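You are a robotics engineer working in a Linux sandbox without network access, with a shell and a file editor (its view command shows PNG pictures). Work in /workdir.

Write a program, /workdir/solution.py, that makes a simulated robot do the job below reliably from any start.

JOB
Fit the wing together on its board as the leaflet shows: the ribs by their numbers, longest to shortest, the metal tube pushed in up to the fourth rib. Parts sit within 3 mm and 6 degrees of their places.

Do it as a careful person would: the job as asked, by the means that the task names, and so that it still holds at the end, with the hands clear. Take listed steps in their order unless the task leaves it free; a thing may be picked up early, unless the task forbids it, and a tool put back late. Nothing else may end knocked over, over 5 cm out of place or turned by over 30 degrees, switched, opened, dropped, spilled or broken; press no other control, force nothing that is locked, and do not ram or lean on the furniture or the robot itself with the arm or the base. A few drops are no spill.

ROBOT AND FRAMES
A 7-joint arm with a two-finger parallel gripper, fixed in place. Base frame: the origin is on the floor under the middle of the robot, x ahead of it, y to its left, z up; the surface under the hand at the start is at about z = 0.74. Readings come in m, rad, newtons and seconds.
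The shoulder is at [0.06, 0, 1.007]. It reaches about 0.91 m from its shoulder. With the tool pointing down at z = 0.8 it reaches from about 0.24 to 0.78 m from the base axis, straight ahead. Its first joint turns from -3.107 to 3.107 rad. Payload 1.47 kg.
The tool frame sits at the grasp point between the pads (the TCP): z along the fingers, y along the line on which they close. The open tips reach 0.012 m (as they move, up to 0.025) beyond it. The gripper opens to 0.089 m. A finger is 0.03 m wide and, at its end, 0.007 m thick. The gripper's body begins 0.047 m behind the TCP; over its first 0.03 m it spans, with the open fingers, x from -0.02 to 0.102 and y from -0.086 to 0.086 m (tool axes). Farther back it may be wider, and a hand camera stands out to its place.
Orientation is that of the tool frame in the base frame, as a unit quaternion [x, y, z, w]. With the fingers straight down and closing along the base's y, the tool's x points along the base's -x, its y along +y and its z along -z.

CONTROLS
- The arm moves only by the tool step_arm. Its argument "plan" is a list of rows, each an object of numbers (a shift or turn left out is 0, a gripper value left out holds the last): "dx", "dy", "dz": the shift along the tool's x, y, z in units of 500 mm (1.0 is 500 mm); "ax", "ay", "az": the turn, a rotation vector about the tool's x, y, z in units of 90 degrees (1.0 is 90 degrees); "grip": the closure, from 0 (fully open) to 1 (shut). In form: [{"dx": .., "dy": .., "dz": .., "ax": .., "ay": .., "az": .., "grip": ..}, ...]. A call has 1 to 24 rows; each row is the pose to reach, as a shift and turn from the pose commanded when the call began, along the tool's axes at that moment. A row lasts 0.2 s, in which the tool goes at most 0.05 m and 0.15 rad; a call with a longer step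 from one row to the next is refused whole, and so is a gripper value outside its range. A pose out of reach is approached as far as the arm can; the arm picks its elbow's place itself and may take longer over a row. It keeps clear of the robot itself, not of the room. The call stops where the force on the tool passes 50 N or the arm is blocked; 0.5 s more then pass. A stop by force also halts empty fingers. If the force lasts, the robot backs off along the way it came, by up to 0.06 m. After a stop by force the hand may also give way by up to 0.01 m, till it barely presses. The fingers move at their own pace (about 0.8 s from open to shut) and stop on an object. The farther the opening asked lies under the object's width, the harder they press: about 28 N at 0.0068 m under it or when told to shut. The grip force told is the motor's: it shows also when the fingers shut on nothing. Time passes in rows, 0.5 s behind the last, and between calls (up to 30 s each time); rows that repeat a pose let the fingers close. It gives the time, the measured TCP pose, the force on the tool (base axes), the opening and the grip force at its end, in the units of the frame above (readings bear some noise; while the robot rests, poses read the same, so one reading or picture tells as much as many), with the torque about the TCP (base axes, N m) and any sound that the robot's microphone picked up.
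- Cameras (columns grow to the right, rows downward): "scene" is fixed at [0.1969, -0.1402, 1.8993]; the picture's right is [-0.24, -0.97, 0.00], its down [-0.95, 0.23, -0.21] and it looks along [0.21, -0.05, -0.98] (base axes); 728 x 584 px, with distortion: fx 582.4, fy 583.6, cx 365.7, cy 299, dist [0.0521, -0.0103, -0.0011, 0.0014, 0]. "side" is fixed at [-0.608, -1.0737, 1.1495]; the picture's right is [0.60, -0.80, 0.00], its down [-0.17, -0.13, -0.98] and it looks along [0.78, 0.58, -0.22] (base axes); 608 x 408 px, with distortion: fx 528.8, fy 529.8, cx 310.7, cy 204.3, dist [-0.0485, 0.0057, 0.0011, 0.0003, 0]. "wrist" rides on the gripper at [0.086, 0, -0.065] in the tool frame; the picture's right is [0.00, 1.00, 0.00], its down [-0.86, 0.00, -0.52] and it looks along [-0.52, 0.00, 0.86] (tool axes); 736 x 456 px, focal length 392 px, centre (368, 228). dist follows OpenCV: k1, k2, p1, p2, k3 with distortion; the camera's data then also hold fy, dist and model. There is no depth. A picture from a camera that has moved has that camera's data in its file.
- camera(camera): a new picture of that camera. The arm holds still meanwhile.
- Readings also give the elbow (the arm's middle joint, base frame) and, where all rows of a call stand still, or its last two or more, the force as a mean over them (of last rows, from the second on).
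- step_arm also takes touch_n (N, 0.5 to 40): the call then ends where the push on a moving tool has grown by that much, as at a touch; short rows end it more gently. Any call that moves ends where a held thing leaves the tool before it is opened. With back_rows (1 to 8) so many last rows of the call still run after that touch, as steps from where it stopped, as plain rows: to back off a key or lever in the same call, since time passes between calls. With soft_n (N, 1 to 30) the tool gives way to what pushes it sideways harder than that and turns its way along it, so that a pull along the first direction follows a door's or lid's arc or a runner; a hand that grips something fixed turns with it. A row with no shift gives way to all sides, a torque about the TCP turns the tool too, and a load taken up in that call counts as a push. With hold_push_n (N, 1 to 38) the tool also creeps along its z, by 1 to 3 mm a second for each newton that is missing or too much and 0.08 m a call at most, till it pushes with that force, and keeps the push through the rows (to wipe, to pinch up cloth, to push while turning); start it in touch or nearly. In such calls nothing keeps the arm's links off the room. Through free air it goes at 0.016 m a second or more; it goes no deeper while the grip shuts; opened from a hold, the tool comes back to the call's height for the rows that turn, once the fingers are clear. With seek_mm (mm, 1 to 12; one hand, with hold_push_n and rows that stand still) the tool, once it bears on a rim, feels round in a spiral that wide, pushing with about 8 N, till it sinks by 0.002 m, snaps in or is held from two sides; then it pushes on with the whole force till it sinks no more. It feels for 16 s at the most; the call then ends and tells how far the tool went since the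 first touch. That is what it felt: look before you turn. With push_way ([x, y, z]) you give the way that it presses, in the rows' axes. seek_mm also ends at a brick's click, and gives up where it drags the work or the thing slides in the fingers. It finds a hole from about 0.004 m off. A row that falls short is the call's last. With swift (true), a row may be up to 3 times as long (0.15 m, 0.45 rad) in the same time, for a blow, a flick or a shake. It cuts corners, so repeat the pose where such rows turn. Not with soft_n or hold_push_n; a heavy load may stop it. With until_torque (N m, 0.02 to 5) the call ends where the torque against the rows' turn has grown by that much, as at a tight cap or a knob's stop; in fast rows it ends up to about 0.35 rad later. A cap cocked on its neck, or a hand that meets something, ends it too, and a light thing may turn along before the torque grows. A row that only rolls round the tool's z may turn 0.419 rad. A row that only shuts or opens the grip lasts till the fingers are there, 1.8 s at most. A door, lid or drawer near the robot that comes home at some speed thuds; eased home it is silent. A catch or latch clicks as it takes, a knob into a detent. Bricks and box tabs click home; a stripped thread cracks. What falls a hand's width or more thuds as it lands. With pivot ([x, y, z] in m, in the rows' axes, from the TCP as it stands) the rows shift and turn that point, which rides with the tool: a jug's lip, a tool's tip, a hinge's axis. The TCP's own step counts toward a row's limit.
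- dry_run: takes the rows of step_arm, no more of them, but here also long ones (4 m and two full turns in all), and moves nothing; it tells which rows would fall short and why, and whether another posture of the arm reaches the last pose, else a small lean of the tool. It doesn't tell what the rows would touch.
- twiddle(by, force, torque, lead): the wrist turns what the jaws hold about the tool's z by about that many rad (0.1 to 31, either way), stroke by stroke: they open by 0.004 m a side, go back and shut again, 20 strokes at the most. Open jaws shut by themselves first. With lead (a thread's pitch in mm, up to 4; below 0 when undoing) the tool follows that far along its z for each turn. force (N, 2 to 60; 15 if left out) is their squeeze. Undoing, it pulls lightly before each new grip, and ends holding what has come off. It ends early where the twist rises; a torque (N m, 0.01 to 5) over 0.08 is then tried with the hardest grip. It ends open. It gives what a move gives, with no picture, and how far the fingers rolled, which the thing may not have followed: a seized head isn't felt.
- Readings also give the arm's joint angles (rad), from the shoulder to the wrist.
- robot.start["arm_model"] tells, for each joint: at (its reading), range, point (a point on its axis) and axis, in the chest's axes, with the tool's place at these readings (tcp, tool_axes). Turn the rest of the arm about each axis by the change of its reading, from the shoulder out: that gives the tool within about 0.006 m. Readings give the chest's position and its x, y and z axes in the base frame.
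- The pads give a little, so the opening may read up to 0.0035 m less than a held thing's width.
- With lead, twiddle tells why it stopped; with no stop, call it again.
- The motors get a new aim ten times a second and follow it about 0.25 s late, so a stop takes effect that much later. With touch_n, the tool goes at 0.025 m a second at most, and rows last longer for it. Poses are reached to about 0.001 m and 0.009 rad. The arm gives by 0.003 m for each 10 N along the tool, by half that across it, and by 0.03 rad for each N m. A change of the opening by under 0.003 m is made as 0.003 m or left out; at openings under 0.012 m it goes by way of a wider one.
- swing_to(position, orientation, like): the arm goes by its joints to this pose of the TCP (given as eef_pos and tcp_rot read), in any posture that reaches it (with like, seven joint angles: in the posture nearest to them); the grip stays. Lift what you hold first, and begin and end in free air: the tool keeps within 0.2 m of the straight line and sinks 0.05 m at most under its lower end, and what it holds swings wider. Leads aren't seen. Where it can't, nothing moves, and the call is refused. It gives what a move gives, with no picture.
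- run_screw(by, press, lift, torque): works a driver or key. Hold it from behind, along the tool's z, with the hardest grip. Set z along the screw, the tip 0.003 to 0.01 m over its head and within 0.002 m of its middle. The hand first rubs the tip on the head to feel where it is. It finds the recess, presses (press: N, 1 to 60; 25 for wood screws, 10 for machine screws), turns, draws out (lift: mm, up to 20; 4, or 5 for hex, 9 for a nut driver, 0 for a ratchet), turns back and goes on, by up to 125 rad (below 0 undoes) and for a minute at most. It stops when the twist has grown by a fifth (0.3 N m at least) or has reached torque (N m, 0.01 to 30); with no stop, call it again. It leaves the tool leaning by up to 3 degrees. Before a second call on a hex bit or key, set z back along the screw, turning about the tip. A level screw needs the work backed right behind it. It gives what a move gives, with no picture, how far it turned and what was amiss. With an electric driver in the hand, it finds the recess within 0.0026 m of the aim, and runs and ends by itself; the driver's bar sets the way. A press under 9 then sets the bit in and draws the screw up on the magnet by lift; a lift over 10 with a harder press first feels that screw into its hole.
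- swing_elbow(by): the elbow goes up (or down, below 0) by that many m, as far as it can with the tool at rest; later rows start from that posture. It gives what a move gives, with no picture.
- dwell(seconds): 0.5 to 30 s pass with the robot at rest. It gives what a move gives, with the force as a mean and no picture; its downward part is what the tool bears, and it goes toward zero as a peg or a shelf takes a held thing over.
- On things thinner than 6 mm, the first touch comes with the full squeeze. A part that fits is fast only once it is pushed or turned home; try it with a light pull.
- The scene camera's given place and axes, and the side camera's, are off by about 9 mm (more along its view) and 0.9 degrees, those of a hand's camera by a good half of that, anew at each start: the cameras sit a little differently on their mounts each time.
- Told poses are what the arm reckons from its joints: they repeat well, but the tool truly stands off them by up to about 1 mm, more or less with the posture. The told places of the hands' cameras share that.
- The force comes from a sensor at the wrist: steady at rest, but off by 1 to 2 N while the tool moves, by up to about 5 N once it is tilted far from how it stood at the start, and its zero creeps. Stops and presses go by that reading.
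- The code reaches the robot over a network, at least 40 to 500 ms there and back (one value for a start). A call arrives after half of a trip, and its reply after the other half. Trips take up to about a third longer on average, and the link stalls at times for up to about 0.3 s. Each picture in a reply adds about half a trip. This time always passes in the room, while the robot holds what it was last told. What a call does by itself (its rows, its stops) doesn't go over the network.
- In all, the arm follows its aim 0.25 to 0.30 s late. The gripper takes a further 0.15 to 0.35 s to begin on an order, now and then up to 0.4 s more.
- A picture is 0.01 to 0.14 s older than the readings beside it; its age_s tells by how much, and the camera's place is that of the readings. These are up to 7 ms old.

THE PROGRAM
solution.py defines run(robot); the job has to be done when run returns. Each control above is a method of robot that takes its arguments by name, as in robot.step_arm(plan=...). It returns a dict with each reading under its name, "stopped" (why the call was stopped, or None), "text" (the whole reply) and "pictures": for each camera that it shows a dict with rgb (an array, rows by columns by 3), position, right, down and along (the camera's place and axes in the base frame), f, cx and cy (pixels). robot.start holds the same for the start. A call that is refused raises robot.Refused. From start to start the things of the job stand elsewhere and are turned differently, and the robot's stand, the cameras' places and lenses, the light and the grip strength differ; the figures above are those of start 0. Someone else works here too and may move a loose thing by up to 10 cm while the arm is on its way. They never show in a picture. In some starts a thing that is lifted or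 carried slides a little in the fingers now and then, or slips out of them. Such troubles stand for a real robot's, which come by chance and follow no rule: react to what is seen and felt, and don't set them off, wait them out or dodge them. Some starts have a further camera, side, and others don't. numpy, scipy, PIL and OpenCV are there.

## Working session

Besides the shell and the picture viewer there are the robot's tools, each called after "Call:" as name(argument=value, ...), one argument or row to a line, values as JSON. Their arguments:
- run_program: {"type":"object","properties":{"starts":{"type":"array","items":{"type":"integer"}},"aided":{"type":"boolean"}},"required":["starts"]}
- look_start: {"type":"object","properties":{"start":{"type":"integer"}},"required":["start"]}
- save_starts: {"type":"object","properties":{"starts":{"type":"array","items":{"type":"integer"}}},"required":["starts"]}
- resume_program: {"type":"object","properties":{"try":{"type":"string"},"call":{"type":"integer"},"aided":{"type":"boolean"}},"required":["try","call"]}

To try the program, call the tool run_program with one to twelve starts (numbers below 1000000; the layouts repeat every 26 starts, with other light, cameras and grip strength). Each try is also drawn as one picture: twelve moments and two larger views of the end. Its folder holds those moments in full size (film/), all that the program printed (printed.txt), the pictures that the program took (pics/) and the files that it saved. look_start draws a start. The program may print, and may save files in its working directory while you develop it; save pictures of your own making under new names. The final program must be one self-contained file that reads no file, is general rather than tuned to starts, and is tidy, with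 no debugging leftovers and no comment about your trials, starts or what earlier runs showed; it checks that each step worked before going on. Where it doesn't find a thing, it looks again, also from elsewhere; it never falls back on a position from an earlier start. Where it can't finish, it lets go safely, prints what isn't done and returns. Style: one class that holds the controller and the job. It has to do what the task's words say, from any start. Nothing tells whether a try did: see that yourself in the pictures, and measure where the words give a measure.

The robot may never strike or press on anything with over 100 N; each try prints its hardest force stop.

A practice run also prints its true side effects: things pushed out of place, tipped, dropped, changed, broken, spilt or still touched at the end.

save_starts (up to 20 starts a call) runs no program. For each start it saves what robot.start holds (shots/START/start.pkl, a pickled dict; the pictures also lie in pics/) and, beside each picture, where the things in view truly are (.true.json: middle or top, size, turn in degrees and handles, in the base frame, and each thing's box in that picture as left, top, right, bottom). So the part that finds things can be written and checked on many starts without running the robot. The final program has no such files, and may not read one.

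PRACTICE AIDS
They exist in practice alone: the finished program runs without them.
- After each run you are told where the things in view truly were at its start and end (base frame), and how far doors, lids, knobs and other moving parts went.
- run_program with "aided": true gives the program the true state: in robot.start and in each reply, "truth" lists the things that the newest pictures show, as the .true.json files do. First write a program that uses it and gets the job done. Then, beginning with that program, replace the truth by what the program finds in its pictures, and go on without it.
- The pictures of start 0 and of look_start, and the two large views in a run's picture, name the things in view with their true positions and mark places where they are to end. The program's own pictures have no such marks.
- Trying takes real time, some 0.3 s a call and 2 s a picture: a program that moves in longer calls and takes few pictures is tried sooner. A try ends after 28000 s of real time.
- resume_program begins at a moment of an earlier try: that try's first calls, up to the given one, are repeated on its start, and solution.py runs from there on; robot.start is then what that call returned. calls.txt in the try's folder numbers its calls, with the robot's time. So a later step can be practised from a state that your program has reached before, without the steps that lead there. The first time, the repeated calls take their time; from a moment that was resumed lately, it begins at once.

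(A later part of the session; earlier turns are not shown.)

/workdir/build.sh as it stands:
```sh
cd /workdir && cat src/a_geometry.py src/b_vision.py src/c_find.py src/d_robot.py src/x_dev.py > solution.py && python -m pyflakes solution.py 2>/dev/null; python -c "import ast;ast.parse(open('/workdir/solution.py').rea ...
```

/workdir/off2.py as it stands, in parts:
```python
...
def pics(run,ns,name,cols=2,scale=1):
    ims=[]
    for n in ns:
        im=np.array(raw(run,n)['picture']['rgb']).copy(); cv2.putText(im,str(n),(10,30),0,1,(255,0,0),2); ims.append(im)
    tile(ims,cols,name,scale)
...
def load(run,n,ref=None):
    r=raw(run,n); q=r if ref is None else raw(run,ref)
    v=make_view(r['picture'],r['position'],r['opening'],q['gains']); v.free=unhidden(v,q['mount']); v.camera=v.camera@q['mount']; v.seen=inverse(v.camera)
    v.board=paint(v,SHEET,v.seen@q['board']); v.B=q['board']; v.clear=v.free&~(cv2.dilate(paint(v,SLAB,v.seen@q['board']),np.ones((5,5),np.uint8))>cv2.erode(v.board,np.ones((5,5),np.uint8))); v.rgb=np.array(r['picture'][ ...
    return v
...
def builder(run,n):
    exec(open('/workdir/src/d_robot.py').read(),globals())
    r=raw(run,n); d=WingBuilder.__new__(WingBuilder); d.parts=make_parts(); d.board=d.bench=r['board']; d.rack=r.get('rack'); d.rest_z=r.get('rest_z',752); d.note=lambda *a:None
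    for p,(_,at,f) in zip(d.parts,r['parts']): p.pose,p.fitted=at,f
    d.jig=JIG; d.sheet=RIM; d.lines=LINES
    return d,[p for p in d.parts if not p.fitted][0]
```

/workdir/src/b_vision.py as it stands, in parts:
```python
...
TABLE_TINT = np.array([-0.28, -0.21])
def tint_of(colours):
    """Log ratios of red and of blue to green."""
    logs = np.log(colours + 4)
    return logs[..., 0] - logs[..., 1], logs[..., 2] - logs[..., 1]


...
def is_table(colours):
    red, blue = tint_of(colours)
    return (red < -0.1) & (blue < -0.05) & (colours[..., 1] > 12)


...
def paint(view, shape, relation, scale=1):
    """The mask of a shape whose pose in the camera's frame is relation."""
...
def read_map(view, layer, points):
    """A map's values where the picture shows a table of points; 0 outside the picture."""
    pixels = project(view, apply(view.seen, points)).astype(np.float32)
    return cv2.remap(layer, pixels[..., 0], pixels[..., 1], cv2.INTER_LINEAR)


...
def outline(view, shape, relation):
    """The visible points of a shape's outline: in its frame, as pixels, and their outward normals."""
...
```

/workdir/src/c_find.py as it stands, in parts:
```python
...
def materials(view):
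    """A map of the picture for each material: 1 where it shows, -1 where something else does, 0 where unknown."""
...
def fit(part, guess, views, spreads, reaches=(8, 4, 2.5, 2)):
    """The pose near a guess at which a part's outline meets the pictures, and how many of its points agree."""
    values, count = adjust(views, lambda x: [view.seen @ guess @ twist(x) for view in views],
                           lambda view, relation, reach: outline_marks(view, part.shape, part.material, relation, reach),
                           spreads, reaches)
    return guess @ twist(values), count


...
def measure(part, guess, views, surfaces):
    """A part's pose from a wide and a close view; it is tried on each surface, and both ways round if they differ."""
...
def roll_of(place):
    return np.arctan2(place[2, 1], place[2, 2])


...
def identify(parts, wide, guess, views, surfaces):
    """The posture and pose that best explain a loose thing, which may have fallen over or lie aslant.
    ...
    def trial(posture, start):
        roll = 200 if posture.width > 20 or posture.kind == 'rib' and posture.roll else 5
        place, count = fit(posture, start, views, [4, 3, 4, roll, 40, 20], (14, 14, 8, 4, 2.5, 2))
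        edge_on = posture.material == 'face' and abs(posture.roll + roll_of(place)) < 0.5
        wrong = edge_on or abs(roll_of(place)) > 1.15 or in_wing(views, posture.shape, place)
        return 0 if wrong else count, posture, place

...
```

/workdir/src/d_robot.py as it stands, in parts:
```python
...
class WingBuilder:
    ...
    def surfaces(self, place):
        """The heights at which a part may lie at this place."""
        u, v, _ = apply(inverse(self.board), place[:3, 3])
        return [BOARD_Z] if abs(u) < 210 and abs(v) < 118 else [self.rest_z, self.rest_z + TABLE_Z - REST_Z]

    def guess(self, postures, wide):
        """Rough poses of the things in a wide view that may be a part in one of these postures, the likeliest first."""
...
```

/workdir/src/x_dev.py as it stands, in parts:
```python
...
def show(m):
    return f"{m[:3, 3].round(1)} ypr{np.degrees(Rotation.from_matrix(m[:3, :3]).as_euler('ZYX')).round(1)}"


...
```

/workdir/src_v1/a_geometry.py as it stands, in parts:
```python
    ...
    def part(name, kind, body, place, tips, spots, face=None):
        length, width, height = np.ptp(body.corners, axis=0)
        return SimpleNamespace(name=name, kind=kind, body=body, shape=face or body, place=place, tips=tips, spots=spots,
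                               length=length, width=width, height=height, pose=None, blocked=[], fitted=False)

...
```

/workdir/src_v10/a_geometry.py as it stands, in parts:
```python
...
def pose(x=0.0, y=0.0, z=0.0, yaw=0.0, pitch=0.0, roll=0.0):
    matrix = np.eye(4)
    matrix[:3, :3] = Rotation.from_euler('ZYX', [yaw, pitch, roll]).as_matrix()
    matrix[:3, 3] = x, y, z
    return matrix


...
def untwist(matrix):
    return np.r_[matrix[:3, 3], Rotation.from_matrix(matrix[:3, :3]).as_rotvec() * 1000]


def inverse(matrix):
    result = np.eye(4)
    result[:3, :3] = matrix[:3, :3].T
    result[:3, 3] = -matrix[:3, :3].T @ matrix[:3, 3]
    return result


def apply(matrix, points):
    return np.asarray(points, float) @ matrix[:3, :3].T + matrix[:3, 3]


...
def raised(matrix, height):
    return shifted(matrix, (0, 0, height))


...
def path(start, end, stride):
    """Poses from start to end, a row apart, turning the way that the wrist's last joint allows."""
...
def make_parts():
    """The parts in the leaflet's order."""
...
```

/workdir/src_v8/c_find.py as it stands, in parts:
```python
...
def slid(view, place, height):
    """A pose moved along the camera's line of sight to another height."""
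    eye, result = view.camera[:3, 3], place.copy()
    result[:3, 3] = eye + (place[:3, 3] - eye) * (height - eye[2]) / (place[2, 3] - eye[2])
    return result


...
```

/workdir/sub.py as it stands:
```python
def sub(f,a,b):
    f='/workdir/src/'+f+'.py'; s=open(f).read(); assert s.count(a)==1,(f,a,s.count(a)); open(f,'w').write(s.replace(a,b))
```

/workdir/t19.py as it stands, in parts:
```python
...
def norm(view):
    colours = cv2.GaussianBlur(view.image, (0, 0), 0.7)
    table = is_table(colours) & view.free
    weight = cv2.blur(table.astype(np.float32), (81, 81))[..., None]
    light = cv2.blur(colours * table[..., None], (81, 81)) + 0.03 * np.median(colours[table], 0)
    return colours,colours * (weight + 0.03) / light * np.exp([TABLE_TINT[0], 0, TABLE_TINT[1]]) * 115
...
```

View /workdir/v/a.png

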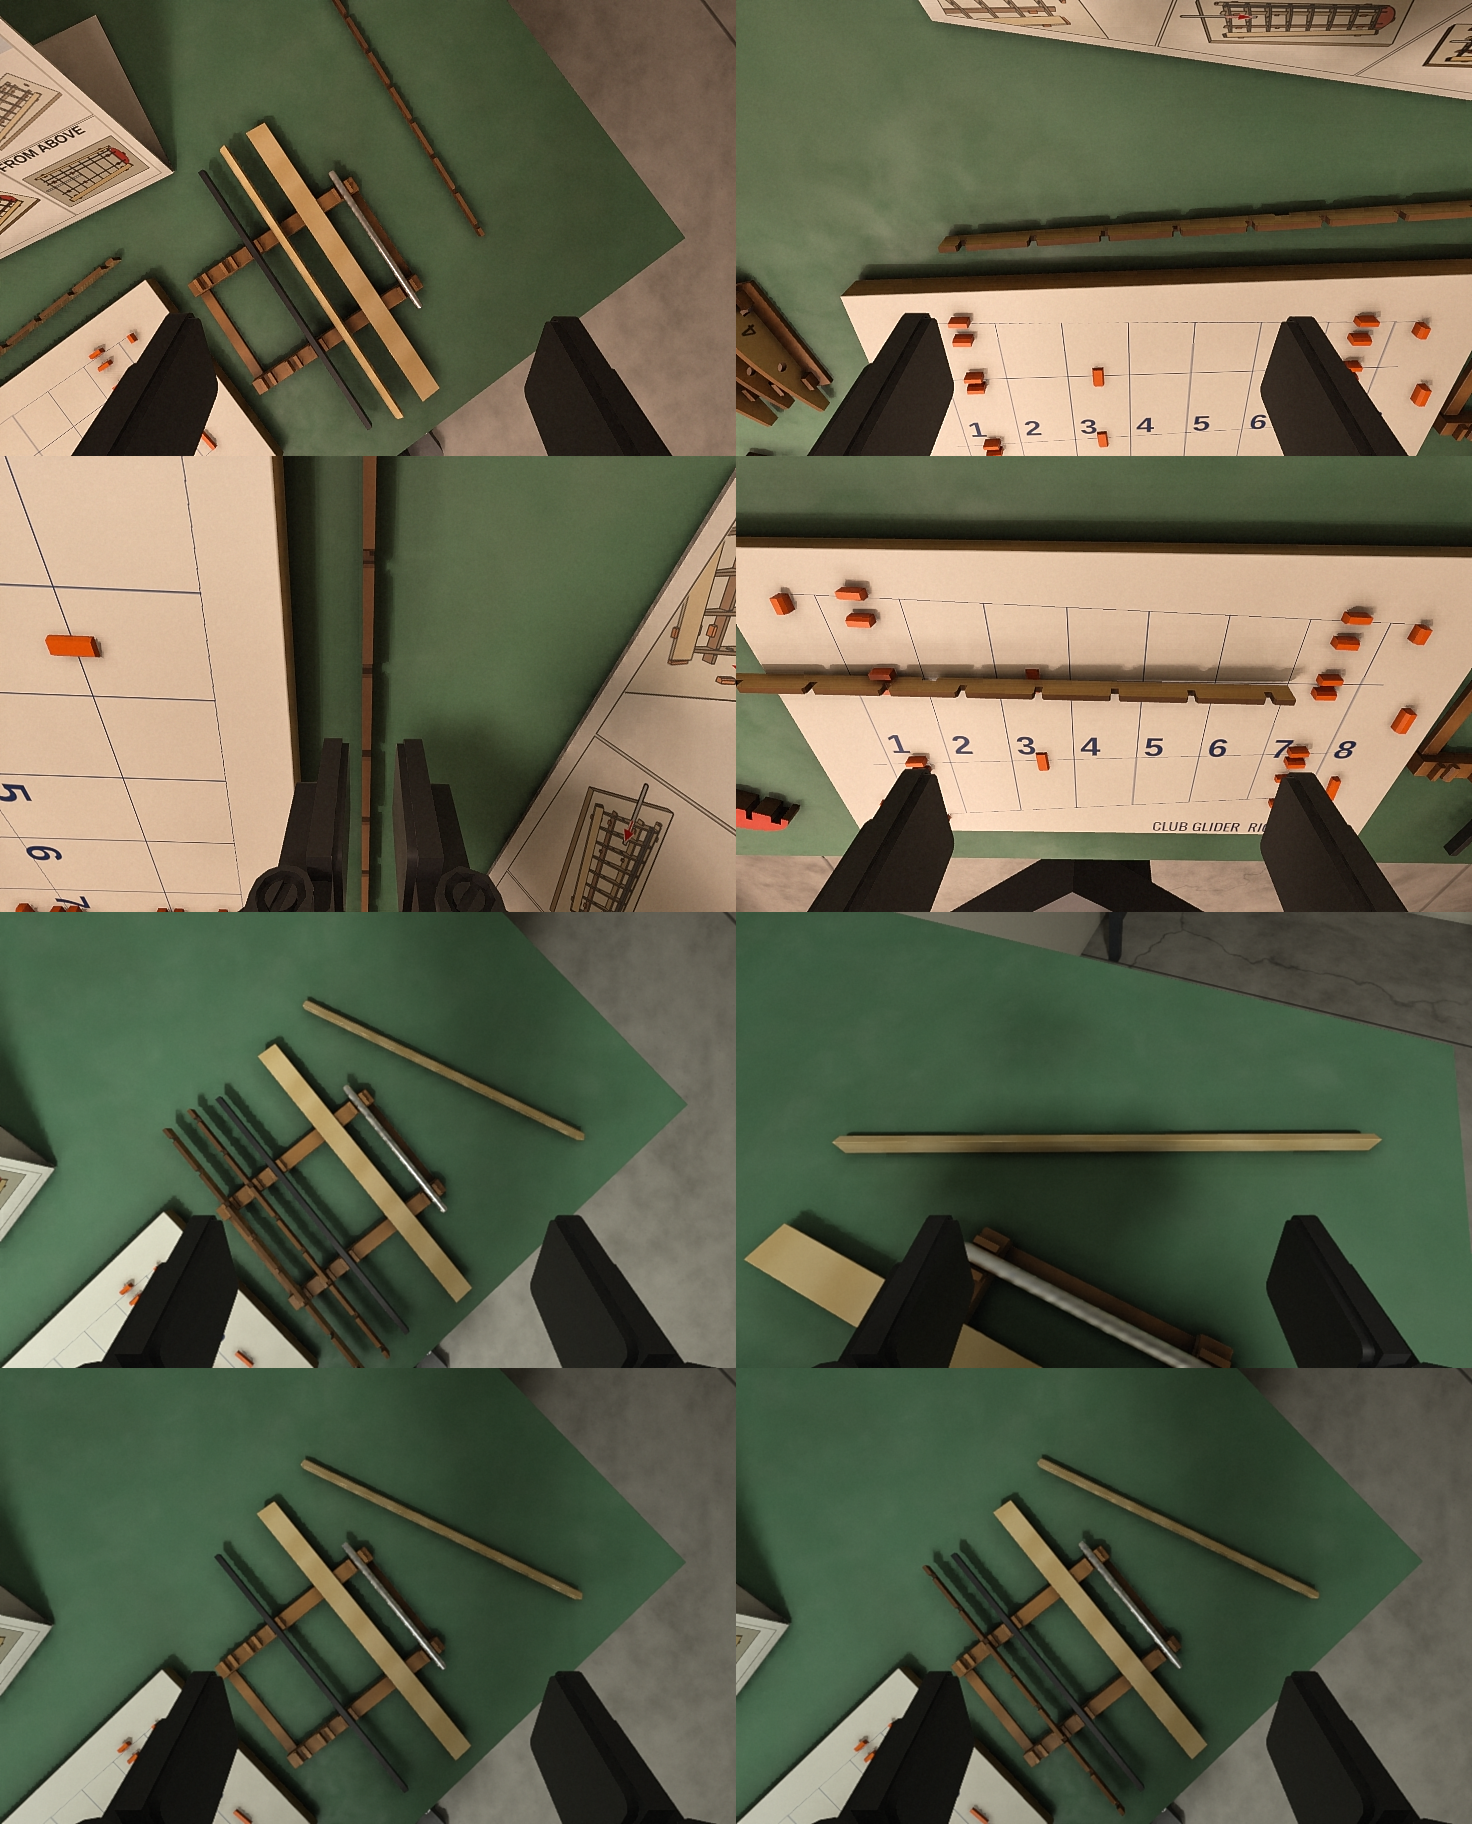

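```bash
cd /workdir && cat > t73.py <<'E'
from off2 import *
import re,sys
def events(runs):
    for run in runs:
        n=0; wide=None
        for l in open(f'runs/{run}/log.txt'):
            if '#pic' in l: n=int(l.split()[1])
            if 'guesses' in l: wide=n; G=[(float(a),float(b),float(c)) for a,b,c in re.findall(r'\(([\d.]+), array\(\[\s*(-?\d+)\.,\s*(-?\d+)\.\]\)\)',l)]
            m=re.match(r'\[\d+\] measured (main spar|rear spar|leading edge|trailing edge) 0 \[(.*?)\] ypr\[(.*?)\] ([-\d.]+) (\w+)',l)
            if m: yield run,wide,n,m[1],pose(*map(float,m[2].split()),*np.radians(list(map(float,m[3].split())))),float(m[4]),m[5]
def stats(view,part,place):
    colours = cv2.GaussianBlur(view.image, (0, 0), 0.7)
    table = is_table(colours) & view.free
    weight = cv2.blur(table.astype(np.float32), (81, 81))[..., None]
    light = cv2.blur(colours * table[..., None], (81, 81)) + 0.03 * np.median(colours[table], 0)
    colours = colours * (weight + 0.03) / light * np.exp([TABLE_TINT[0], 0, TABLE_TINT[1]]) * 115
    m=(cv2.erode(paint(view,part.shape,view.seen@place),np.ones((3,3),np.uint8))>0)&view.free
    if not m.any(): return [np.nan]*3
    c=colours[m]; r,b=tint_of(c); return np.median(r),np.median(r-b),np.median(c[:,1]/200)
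if __name__=='__main__':
    runs=[d[5:] for d in sorted(glob.glob('runs/03[367]_start*')) if os.path.exists(d+'/log.txt') and os.path.exists(d+'/p14.pkl')]
    P={p.name:p for p in make_parts()}; rows=[]; seen={}
    for run,w,n,name,place,score,rw in events(runs):
        seen[run]=seen.get(run,0)+1
        if seen[run]>7: continue
        v,wv=load(run,n),load(run,w); p=P[name]
        _,count=fit(p,place,[v],[2,1,1,1,5,5],(2,2)); share=count/max(1,len(outline(v,p.shape,v.seen@place)[0]))
        rows.append((name,round(share,2),run[4:],n,score,rw,np.round(stats(wv,p,place),2)))
    for name in list(P)[:4]:
        R=sorted([r for r in rows if r[0]==name],key=lambda r:r[1]); print(name,len(R))
        for r in R[:7]: print('  ',r[1:])
        S=np.array([r[-1] for r in R if r[1]>0.7]); print('  shares',[r[1] for r in R]); print('  red,warmth,level pct',np.nanpercentile(S,[0,10,50,90,100],axis=0).round(2).T.tolist())
    v=load('037_start125',40); print(stats(v,P['leading edge'],pose(829.7,-60.1,740,np.radians(-114.6))))
E
python t73.py
```

```text
main spar 33
   (0.56, 'start124', 11, 0.74, 'True', array([0.24, 0.6 , 0.46]))
   (0.65, 'start103', 10, 0.82, 'False', array([0.34, 0.71, 0.56]))
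   (0.65, 'start103', 11, 0.75, 'True', array([0.34, 0.79, 0.39]))
   (0.68, 'start129', 11, 0.77, 'True', array([0.24, 0.67, 0.44]))
   (0.7, 'start108', 10, 0.84, 'True', array([0.24, 0.67, 0.45]))
   (0.7, 'start116', 10, 0.79, 'True', array([0.29, 0.75, 0.39]))
   (0.7, 'start130', 11, 0.68, 'True', array([0.2 , 0.63, 0.53]))
  shares [0.56, 0.65, 0.65, 0.68, 0.7, 0.7, 0.7, 0.7, 0.71, 0.72, 0.72, 0.72, 0.72, 0.72, 0.73, 0.73, 0.74, 0.74, 0.75, 0.75, 0.76, 0.78, 0.79, 0.79, 0.79, 0.79, 0.8, 0.81, 0.85, 0.89, 0.95, 0.97, 0.97]
  red,warmth,level pct [[0.19, 0.21, 0.23, 0.26, 0.29], [0.5, 0.63, 0.65, 0.68, 0.71], [0.28, 0.38, 0.44, 0.51, 0.77]]
rear spar 33
   (0.76, 'start103', 17, 0.8, 'True', array([0.32, 0.7 , 0.44]))
   (0.83, 'start106', 16, 0.87, 'True', array([0.33, 0.71, 0.39]))
   (0.85, 'start101', 16, 0.83, 'True', array([0.28, 0.66, 0.41]))
   (0.85, 'start109', 16, 0.84, 'True', array([0.28, 0.65, 0.43]))
   (0.85, 'start114', 16, 0.84, 'True', array([0.31, 0.71, 0.39]))
   (0.85, 'start115', 16, 0.81, 'True', array([0.28, 0.68, 0.39]))
   (0.85, 'start117', 16, 0.84, 'True', array([0.33, 0.69, 0.43]))
  shares [0.76, 0.83, 0.85, 0.85, 0.85, 0.85, 0.85, 0.85, 0.85, 0.86, 0.86, 0.86, 0.86, 0.86, 0.86, 0.86, 0.86, 0.86, 0.86, 0.86, 0.86, 0.86, 0.87, 0.87, 0.87, 0.93, 0.96, 0.97, 0.98, 0.99, 0.99, 1.0, 1.0]
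  red,warmth,level pct [[0.25, 0.26, 0.29, 0.33, 0.36], [0.62, 0.63, 0.68, 0.72, 0.75], [0.27, 0.29, 0.39, 0.43, 0.44]]
leading edge 34
   (0.44, 'start125', 41, 0.48, 'True', array([0.16, 0.46, 1.17]))
   (0.44, 'start125', 47, 0.47, 'True', array([0.16, 0.46, 1.17]))
   (0.47, 'start106', 22, 0.8, 'True', array([0.  , 0.24, 0.86]))
   (0.82, 'start103', 23, 0.87, 'True', array([0.11, 0.34, 1.82]))
   (0.85, 'start119', 22, 0.88, 'True', array([0.1 , 0.4 , 1.18]))
   (0.86, 'start115', 22, 0.85, 'True', array([0.06, 0.35, 1.1 ]))
   (0.87, 'start100', 21, 0.88, 'True', array([0.08, 0.33, 1.6 ]))
  shares [0.44, 0.44, 0.47, 0.82, 0.85, 0.86, 0.87, 0.87, 0.88, 0.88, 0.88, 0.88, 0.88, 0.88, 0.88, 0.89, 0.89, 0.89, 0.89, 0.89, 0.89, 0.89, 0.89, 0.89, 0.89, 0.89, 0.89, 0.89, 0.89, 0.89, 0.95, 1.0, 1.0, 1.0]
  red,warmth,level pct [[0.02, 0.04, 0.07, 0.1, 0.16], [0.28, 0.29, 0.35, 0.39, 0.43], [0.89, 0.98, 1.16, 1.55, 2.01]]
trailing edge 31
   (0.57, 'start124', 93, 0.84, 'True', array([0.14, 0.42, 1.17]))
   (0.58, 'start114', 28, 0.89, 'True', array([0.05, 0.32, 1.13]))
   (0.63, 'start116', 37, 0.89, 'True', array([0.14, 0.43, 1.17]))
   (0.69, 'start121', 37, 0.89, 'True', array([0.05, 0.31, 1.12]))
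   (0.71, 'start106', 27, 0.86, 'True', array([0.03, 0.26, 1.08]))
   (0.75, 'start115', 28, 0.85, 'True', array([0.03, 0.28, 1.09]))
   (0.77, 'start123', 67, 0.85, 'True', array([0.04, 0.28, 1.08]))
  shares [0.57, 0.58, 0.63, 0.69, 0.71, 0.75, 0.77, 0.78, 0.78, 0.8, 0.85, 0.86, 0.87, 0.87, 0.88, 0.88, 0.88, 0.88, 0.88, 0.88, 0.89, 0.89, 0.89, 0.89, 0.89, 0.89, 0.89, 0.89, 0.89, 0.89, 0.89]
  red,warmth,level pct [[0.0, 0.01, 0.04, 0.09, 0.18], [0.21, 0.24, 0.3, 0.36, 0.45], [1.06, 1.08, 1.11, 1.18, 1.24]]
(np.float64(0.20114351823485332), np.float64(0.5180498264142148), np.float64(0.766583064198494))
```

```bash
cd /workdir && python - <<'E'
from sub import sub
sub('c_find',"edge=wood & (red < 0.19) & (level > 0.6) & (warmth < 0.8),","edge=wood & (red < 0.27) & (level > 0.5) & (warmth < 0.8),")
sub('c_find','''def laid(view''','''def slid(views, part, place, reach=120):
    """A wooden strip's pose, moved along its length till it covers most wood; its notches are all alike."""
    length, shifts = round(part.length), np.arange(-reach, reach + 1)
    points = apply(place, [[(x - length / 2, 0, 0.4 * part.height) for x in range(-reach, length + reach + 1)]])
    wood = np.cumsum(sum(read_map(view, materials(view)['rib'], points)[0] for view in views))
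    return place @ pose(shifts[np.argmax(wood[length:] - wood[:-length] - 0.05 * abs(shifts))])


def laid(view''')
sub('c_find','''            place, _ = fit(part, place, views, [4, 3, 4, 1, 40, 20], (14, 8, 4, 2.5))
''','''            place, _ = fit(part, place, views, [4, 3, 4, 1, 40, 20], (14, 8, 4))
            place, _ = fit(part, slid(views, part, place), views, [4, 3, 4, 1, 40, 20], (8, 4, 2.5))
''')
sub('c_find','''    options += [trial(posture, place @ pose(step)) for _, posture, place in options for step in (-24, -12, 0, 12, 24)]
''','''    for _, posture, place in options[:3]:
        options += [trial(posture, place @ pose(step)) for step in (-24, -12, 0, 12, 24)]
        if posture.kind in ('spar', 'edge'):
            options += [trial(posture, slid(views, posture, place) @ pose(yaw=turn)) for turn in (0, np.pi)]
''')
sub('c_find',"    options = sorted(options, key=lambda option: -option[0])[:3]\n","    options.sort(key=lambda option: -option[0])\n")
E
cat > t74.py <<'E'
from off2 import *
from t73 import events
import re,sys
exec(open('src/x_dev.py').read().split('class Enough')[0])
P={p.name:p for p in make_parts()}
runs=[d[5:] for d in sorted(glob.glob('runs/03[367]_start*')) if os.path.exists(d+'/log.txt') and os.path.exists(d+'/p14.pkl')]
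runs=runs[int(sys.argv[1])::2]
seen={}
def share(p,place,v): return fit(p,place,[v],[2,1,1,1,5,5],(2,2))[1]
for run,w,n,name,place,score,rw in events(runs):
    seen[run]=seen.get(run,0)+1
    if seen[run]>5: continue
    v,wv=load(run,n),load(run,w); p=P[name]; d,_=builder(run,n)
    bars=d.guess([p],wv); mid=apply(place,(0,0,p.height/2))
    if not bars: print(run,n,name,'NO BARS'); continue
    k=int(np.argmin([np.linalg.norm((b[:3,3]-mid)[:2]) for b in bars])); bar=bars[k]
    new=measure(p,bar,[wv,v],d.surfaces(bar)); e=untwist(inverse(place)@new)
    out=''
    if p.kind=='spar':
        le=P['leading edge']; r=measure(le,bar,[wv,v],d.surfaces(bar)); out=(share(p,new,v),share(le,r,v))
    print(run[4:],n,name,'rank',k,len(bars),'' if abs(e[:3]).max()<0.6 and abs(e[5])<10 else 'CHANGED '+str(e.round(1)),out,flush=True)
E
(python t74.py 0 > /tmp/a0.txt & python t74.py 1 > /tmp/a1.txt; wait); cat /tmp/a0.txt /tmp/a1.txt | grep "spar" | awk '{printf "%s; ", $0} END {print ""}' | sed 's/start//g; s/ spar rank//g'; echo; cat /tmp/a0.txt /tmp/a1.txt | grep "edge" | sed 's/start//g; s/ing edge rank//g' | tr '\n' ';'
```

```text
100 10 main 0 2  (324, 241); 100 15 rear 0 1  (281, 116); 102 10 main 0 2  (274, 203); 102 16 rear 0 1  (281, 97); 104 10 main 0 2  (242, 205); 104 16 rear 0 1  (324, 118); 106 10 main 0 2  (249, 197); 106 16 rear 0 1  (271, 99); 108 10 main 0 2  (236, 206); 108 16 rear 0 1  (276, 111); 112 10 main 0 2  (320, 247); 112 16 rear 0 1  (323, 117); 114 10 main 0 2  (253, 214); 114 16 rear 0 1  (278, 111); 116 10 main 0 2  (238, 161); 116 26 rear 0 1  (282, 65); 118 10 main 0 2  (243, 194); 118 16 rear 0 1  (280, 112); 122 10 main 0 2  (243, 193); 122 16 rear 0 1  (281, 96); 114 11 main 0 2  (246, 212); 114 17 rear 0 1  (278, 127); 124 11 main 0 2 CHANGED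 [-60.1   0.6  -1.1  -2.    3.1   1.4] (297, 215); 124 82 rear 0 1  (314, 61); 126 11 main 0 2  (293, 124); 126 16 rear 0 1  (281, 73); 128 11 main 0 2  (271, 192); 128 17 rear 0 1  (283, 94); 130 11 main 0 2  (236, 178); 130 17 rear 0 1  (319, 120); 132 11 main 0 2  (264, 223); 132 17 rear 0 1  (282, 98); 101 10 main 0 2  (242, 206); 101 16 rear 0 1  (279, 127); 103 10 main 0 2  (214, 16); 103 11 main 1 2  (217, 96); 103 17 rear 0 1  (247, 40); 107 10 main 0 2  (242, 186); 107 16 rear 0 1  (324, 126); 109 10 main 0 2  (262, 236); 109 16 rear 0 1  (278, 117); 111 10 main 0 2  (328, 265); 111 22 rear 0 1  (280, 98); 113 10 main 0 2  (265, 233); 113 16 rear 0 1  (280, 114); 115 10 main 0 2  (256, 229); 115 16 rear 0 1  (276, 126); 117 10 main 0 2  (285, 215); 117 16 rear 0 1  (277, 99); 119 10 main 0 2  (241, 193); 119 16 rear 0 1  (279, 101); 121 10 main 0 2  (254, 217); 121 25 rear 0 1  (282, 112); 123 56 rear 0 1  (303, 126); 123 11 main 0 2  (252, 218); 123 17 rear 0 1  (315, 127); 125 11 main 0 3 CHANGED [   1.6    0.    -0.1   -3.3    0.9 3140. ] (263, 302); 125 35 rear 0 2  (279, 76); 127 11 main 0 2  (240, 155); 127 17 rear 0 1  (282, 111); 129 11 main 0 2  (229, 187); 129 17 rear 0 1  (278, 115); 131 11 main 0 2  (264, 209); 131 17 rear 0 1  (281, 107); 133 11 main 0 2  (236, 197); 133 17 rear 0 1  (323, 135); 

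100 21 lead 0 2  ;100 27 trail 0 1  ;102 22 lead 0 2  ;102 28 trail 0 1  ;104 27 lead 0 2  ;104 33 trail 0 1  ;106 22 lead 0 2  ;106 27 trail 0 1  ;108 22 lead 0 1  ;108 28 trail 0 1  ;112 21 lead 0 1  ;112 27 trail 0 1  ;114 22 lead 0 2  ;116 32 lead 0 2  ;116 37 trail 0 1  ;118 22 lead 0 2  ;118 28 trail 0 1  ;122 22 lead 0 2  ;122 28 trail 0 1  ;114 23 lead 0 2  ;114 28 trail 0 1  ;124 87 lead 0 2  ;124 93 trail 0 1  ;126 22 lead 0 2  ;126 32 trail 0 1  ;128 23 lead 0 2  ;128 29 trail 0 1  ;130 22 lead 0 2  ;130 28 trail 0 1  ;132 23 lead 0 2  ;132 28 trail 0 1  ;101 22 lead 0 2  ;101 28 trail 0 1  ;103 23 lead 0 2  ;103 29 trail 0 1  ;107 21 lead 0 2  ;107 27 trail 0 1  ;109 22 lead 0 2  ;109 28 trail 0 1  ;111 28 lead 0 2  ;111 34 trail 0 1  ;113 22 lead 0 2  ;113 28 trail 0 1  ;115 22 lead 0 1  ;115 28 trail 0 1  ;117 22 lead 0 2  ;117 28 trail 0 1  ;119 22 lead 0 2  ;119 28 trail 0 1  ;121 31 lead 0 2  ;121 37 trail 0 1  ;123 61 lead 0 2  ;123 67 trail 0 1  ;123 22 lead 0 2  ;123 28 trail 0 1  ;125 41 lead 1 2  ;125 47 lead 0 1  ;127 23 lead 0 2  ;127 29 trail 0 1  ;129 23 lead 0 2  ;129 29 trail 0 1  ;131 23 lead 0 2  ;131 29 trail 0 1  ;133 22 lead 0 2  ;133 28 trail 0 1  ;
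```

```bash
cd /workdir && python - <<'E'
from sub import sub
sub('c_find','''def settle(''','''def support(part, place, view):
    """How many points of a part's outline a picture bears out."""
    return fit(part, place, [view], [2, 1, 1, 1, 5, 5], (2, 2))[1]


def settle(''')
sub('d_robot','''            if likely and (part.kind != 'spar' or abs(roll_of(place)) < 0.2):
''','''            if likely and part.kind == 'spar':
                nose = self.parts[2]    # in the shade, the leading edge looks much like a spar
                rival = support(nose, measure(nose, bar, [wide, close], surfaces), close)
                likely = abs(roll_of(place)) < 0.2 and support(part, place, close) > rival
            if likely:
''')
E
cat > t75.py <<'E'
from off2 import *
exec(open('src/x_dev.py').read().split('class Enough')[0])
for run,w,c,a in (('037_start124',16,17,18),('037_start124',23,24,25),('037_start124',30,31,32),('037_start124',70,75,76)):
    d,p=builder(run,c); wide,close,above=load(run,w),load(run,c),load(run,a)
    bar=raised(d.board@p.place,p.height/2)
    alike=[o for o in d.parts[:4]]
    t=time.time(); f,place,share=identify(alike,wide,bar,[above,close],[760,774])
    print(run,c,f.name,f.roll,show(inverse(d.board@p.place)@place),round(share,2),round(time.time()-t,1))
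E
python t75.py; python -c "
from off2 import *
pics('037_start124',[17,21,24,25],'a',2)"
```

```text
037_start124 17 main spar 0.0 [-61.    0.3   2.8] ypr[ 0.1 -1.1 -0.1] 0.9 5.7
037_start124 24 main spar 0.0 [43.9  0.3  2.1] ypr[-179.9   -0.6    0.3] 0.9 5.4
037_start124 31 main spar 0.0 [43.3  0.3  2.3] ypr[-179.8   -0.6    0.1] 0.9 5.3
037_start124 75 main spar 0.0 [45.   0.4  2.2] ypr[179.8  -0.6   0.1] 0.89 5.4
```

View /workdir/v/a.png

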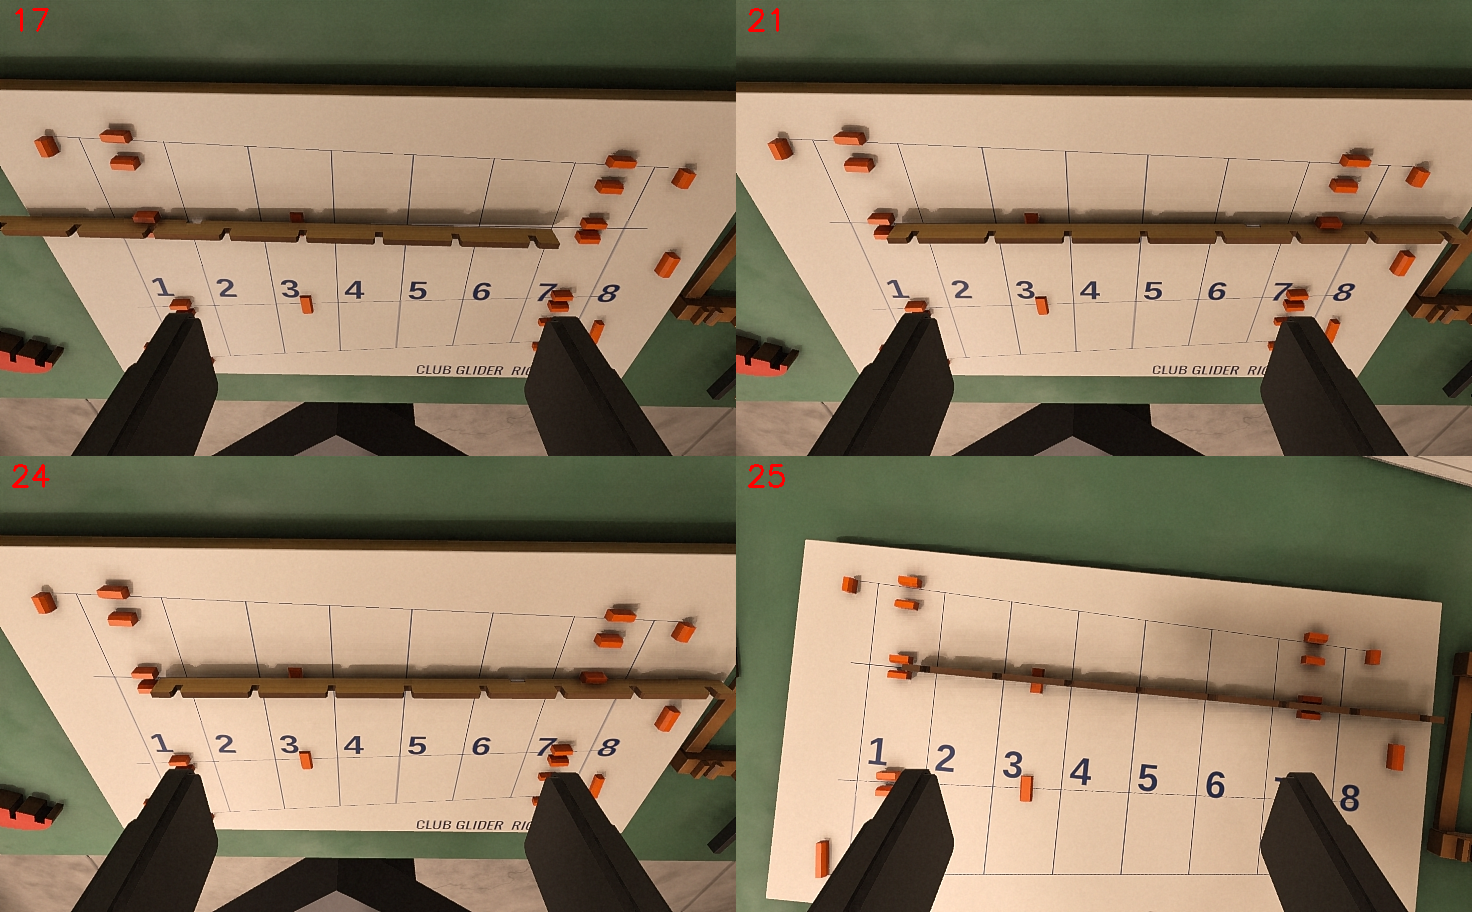

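```bash
cd /workdir && sh build.sh && printf '\nLIMIT = 22\n' >> solution.py && python -c "import solution"
```

```text
(no output)
```

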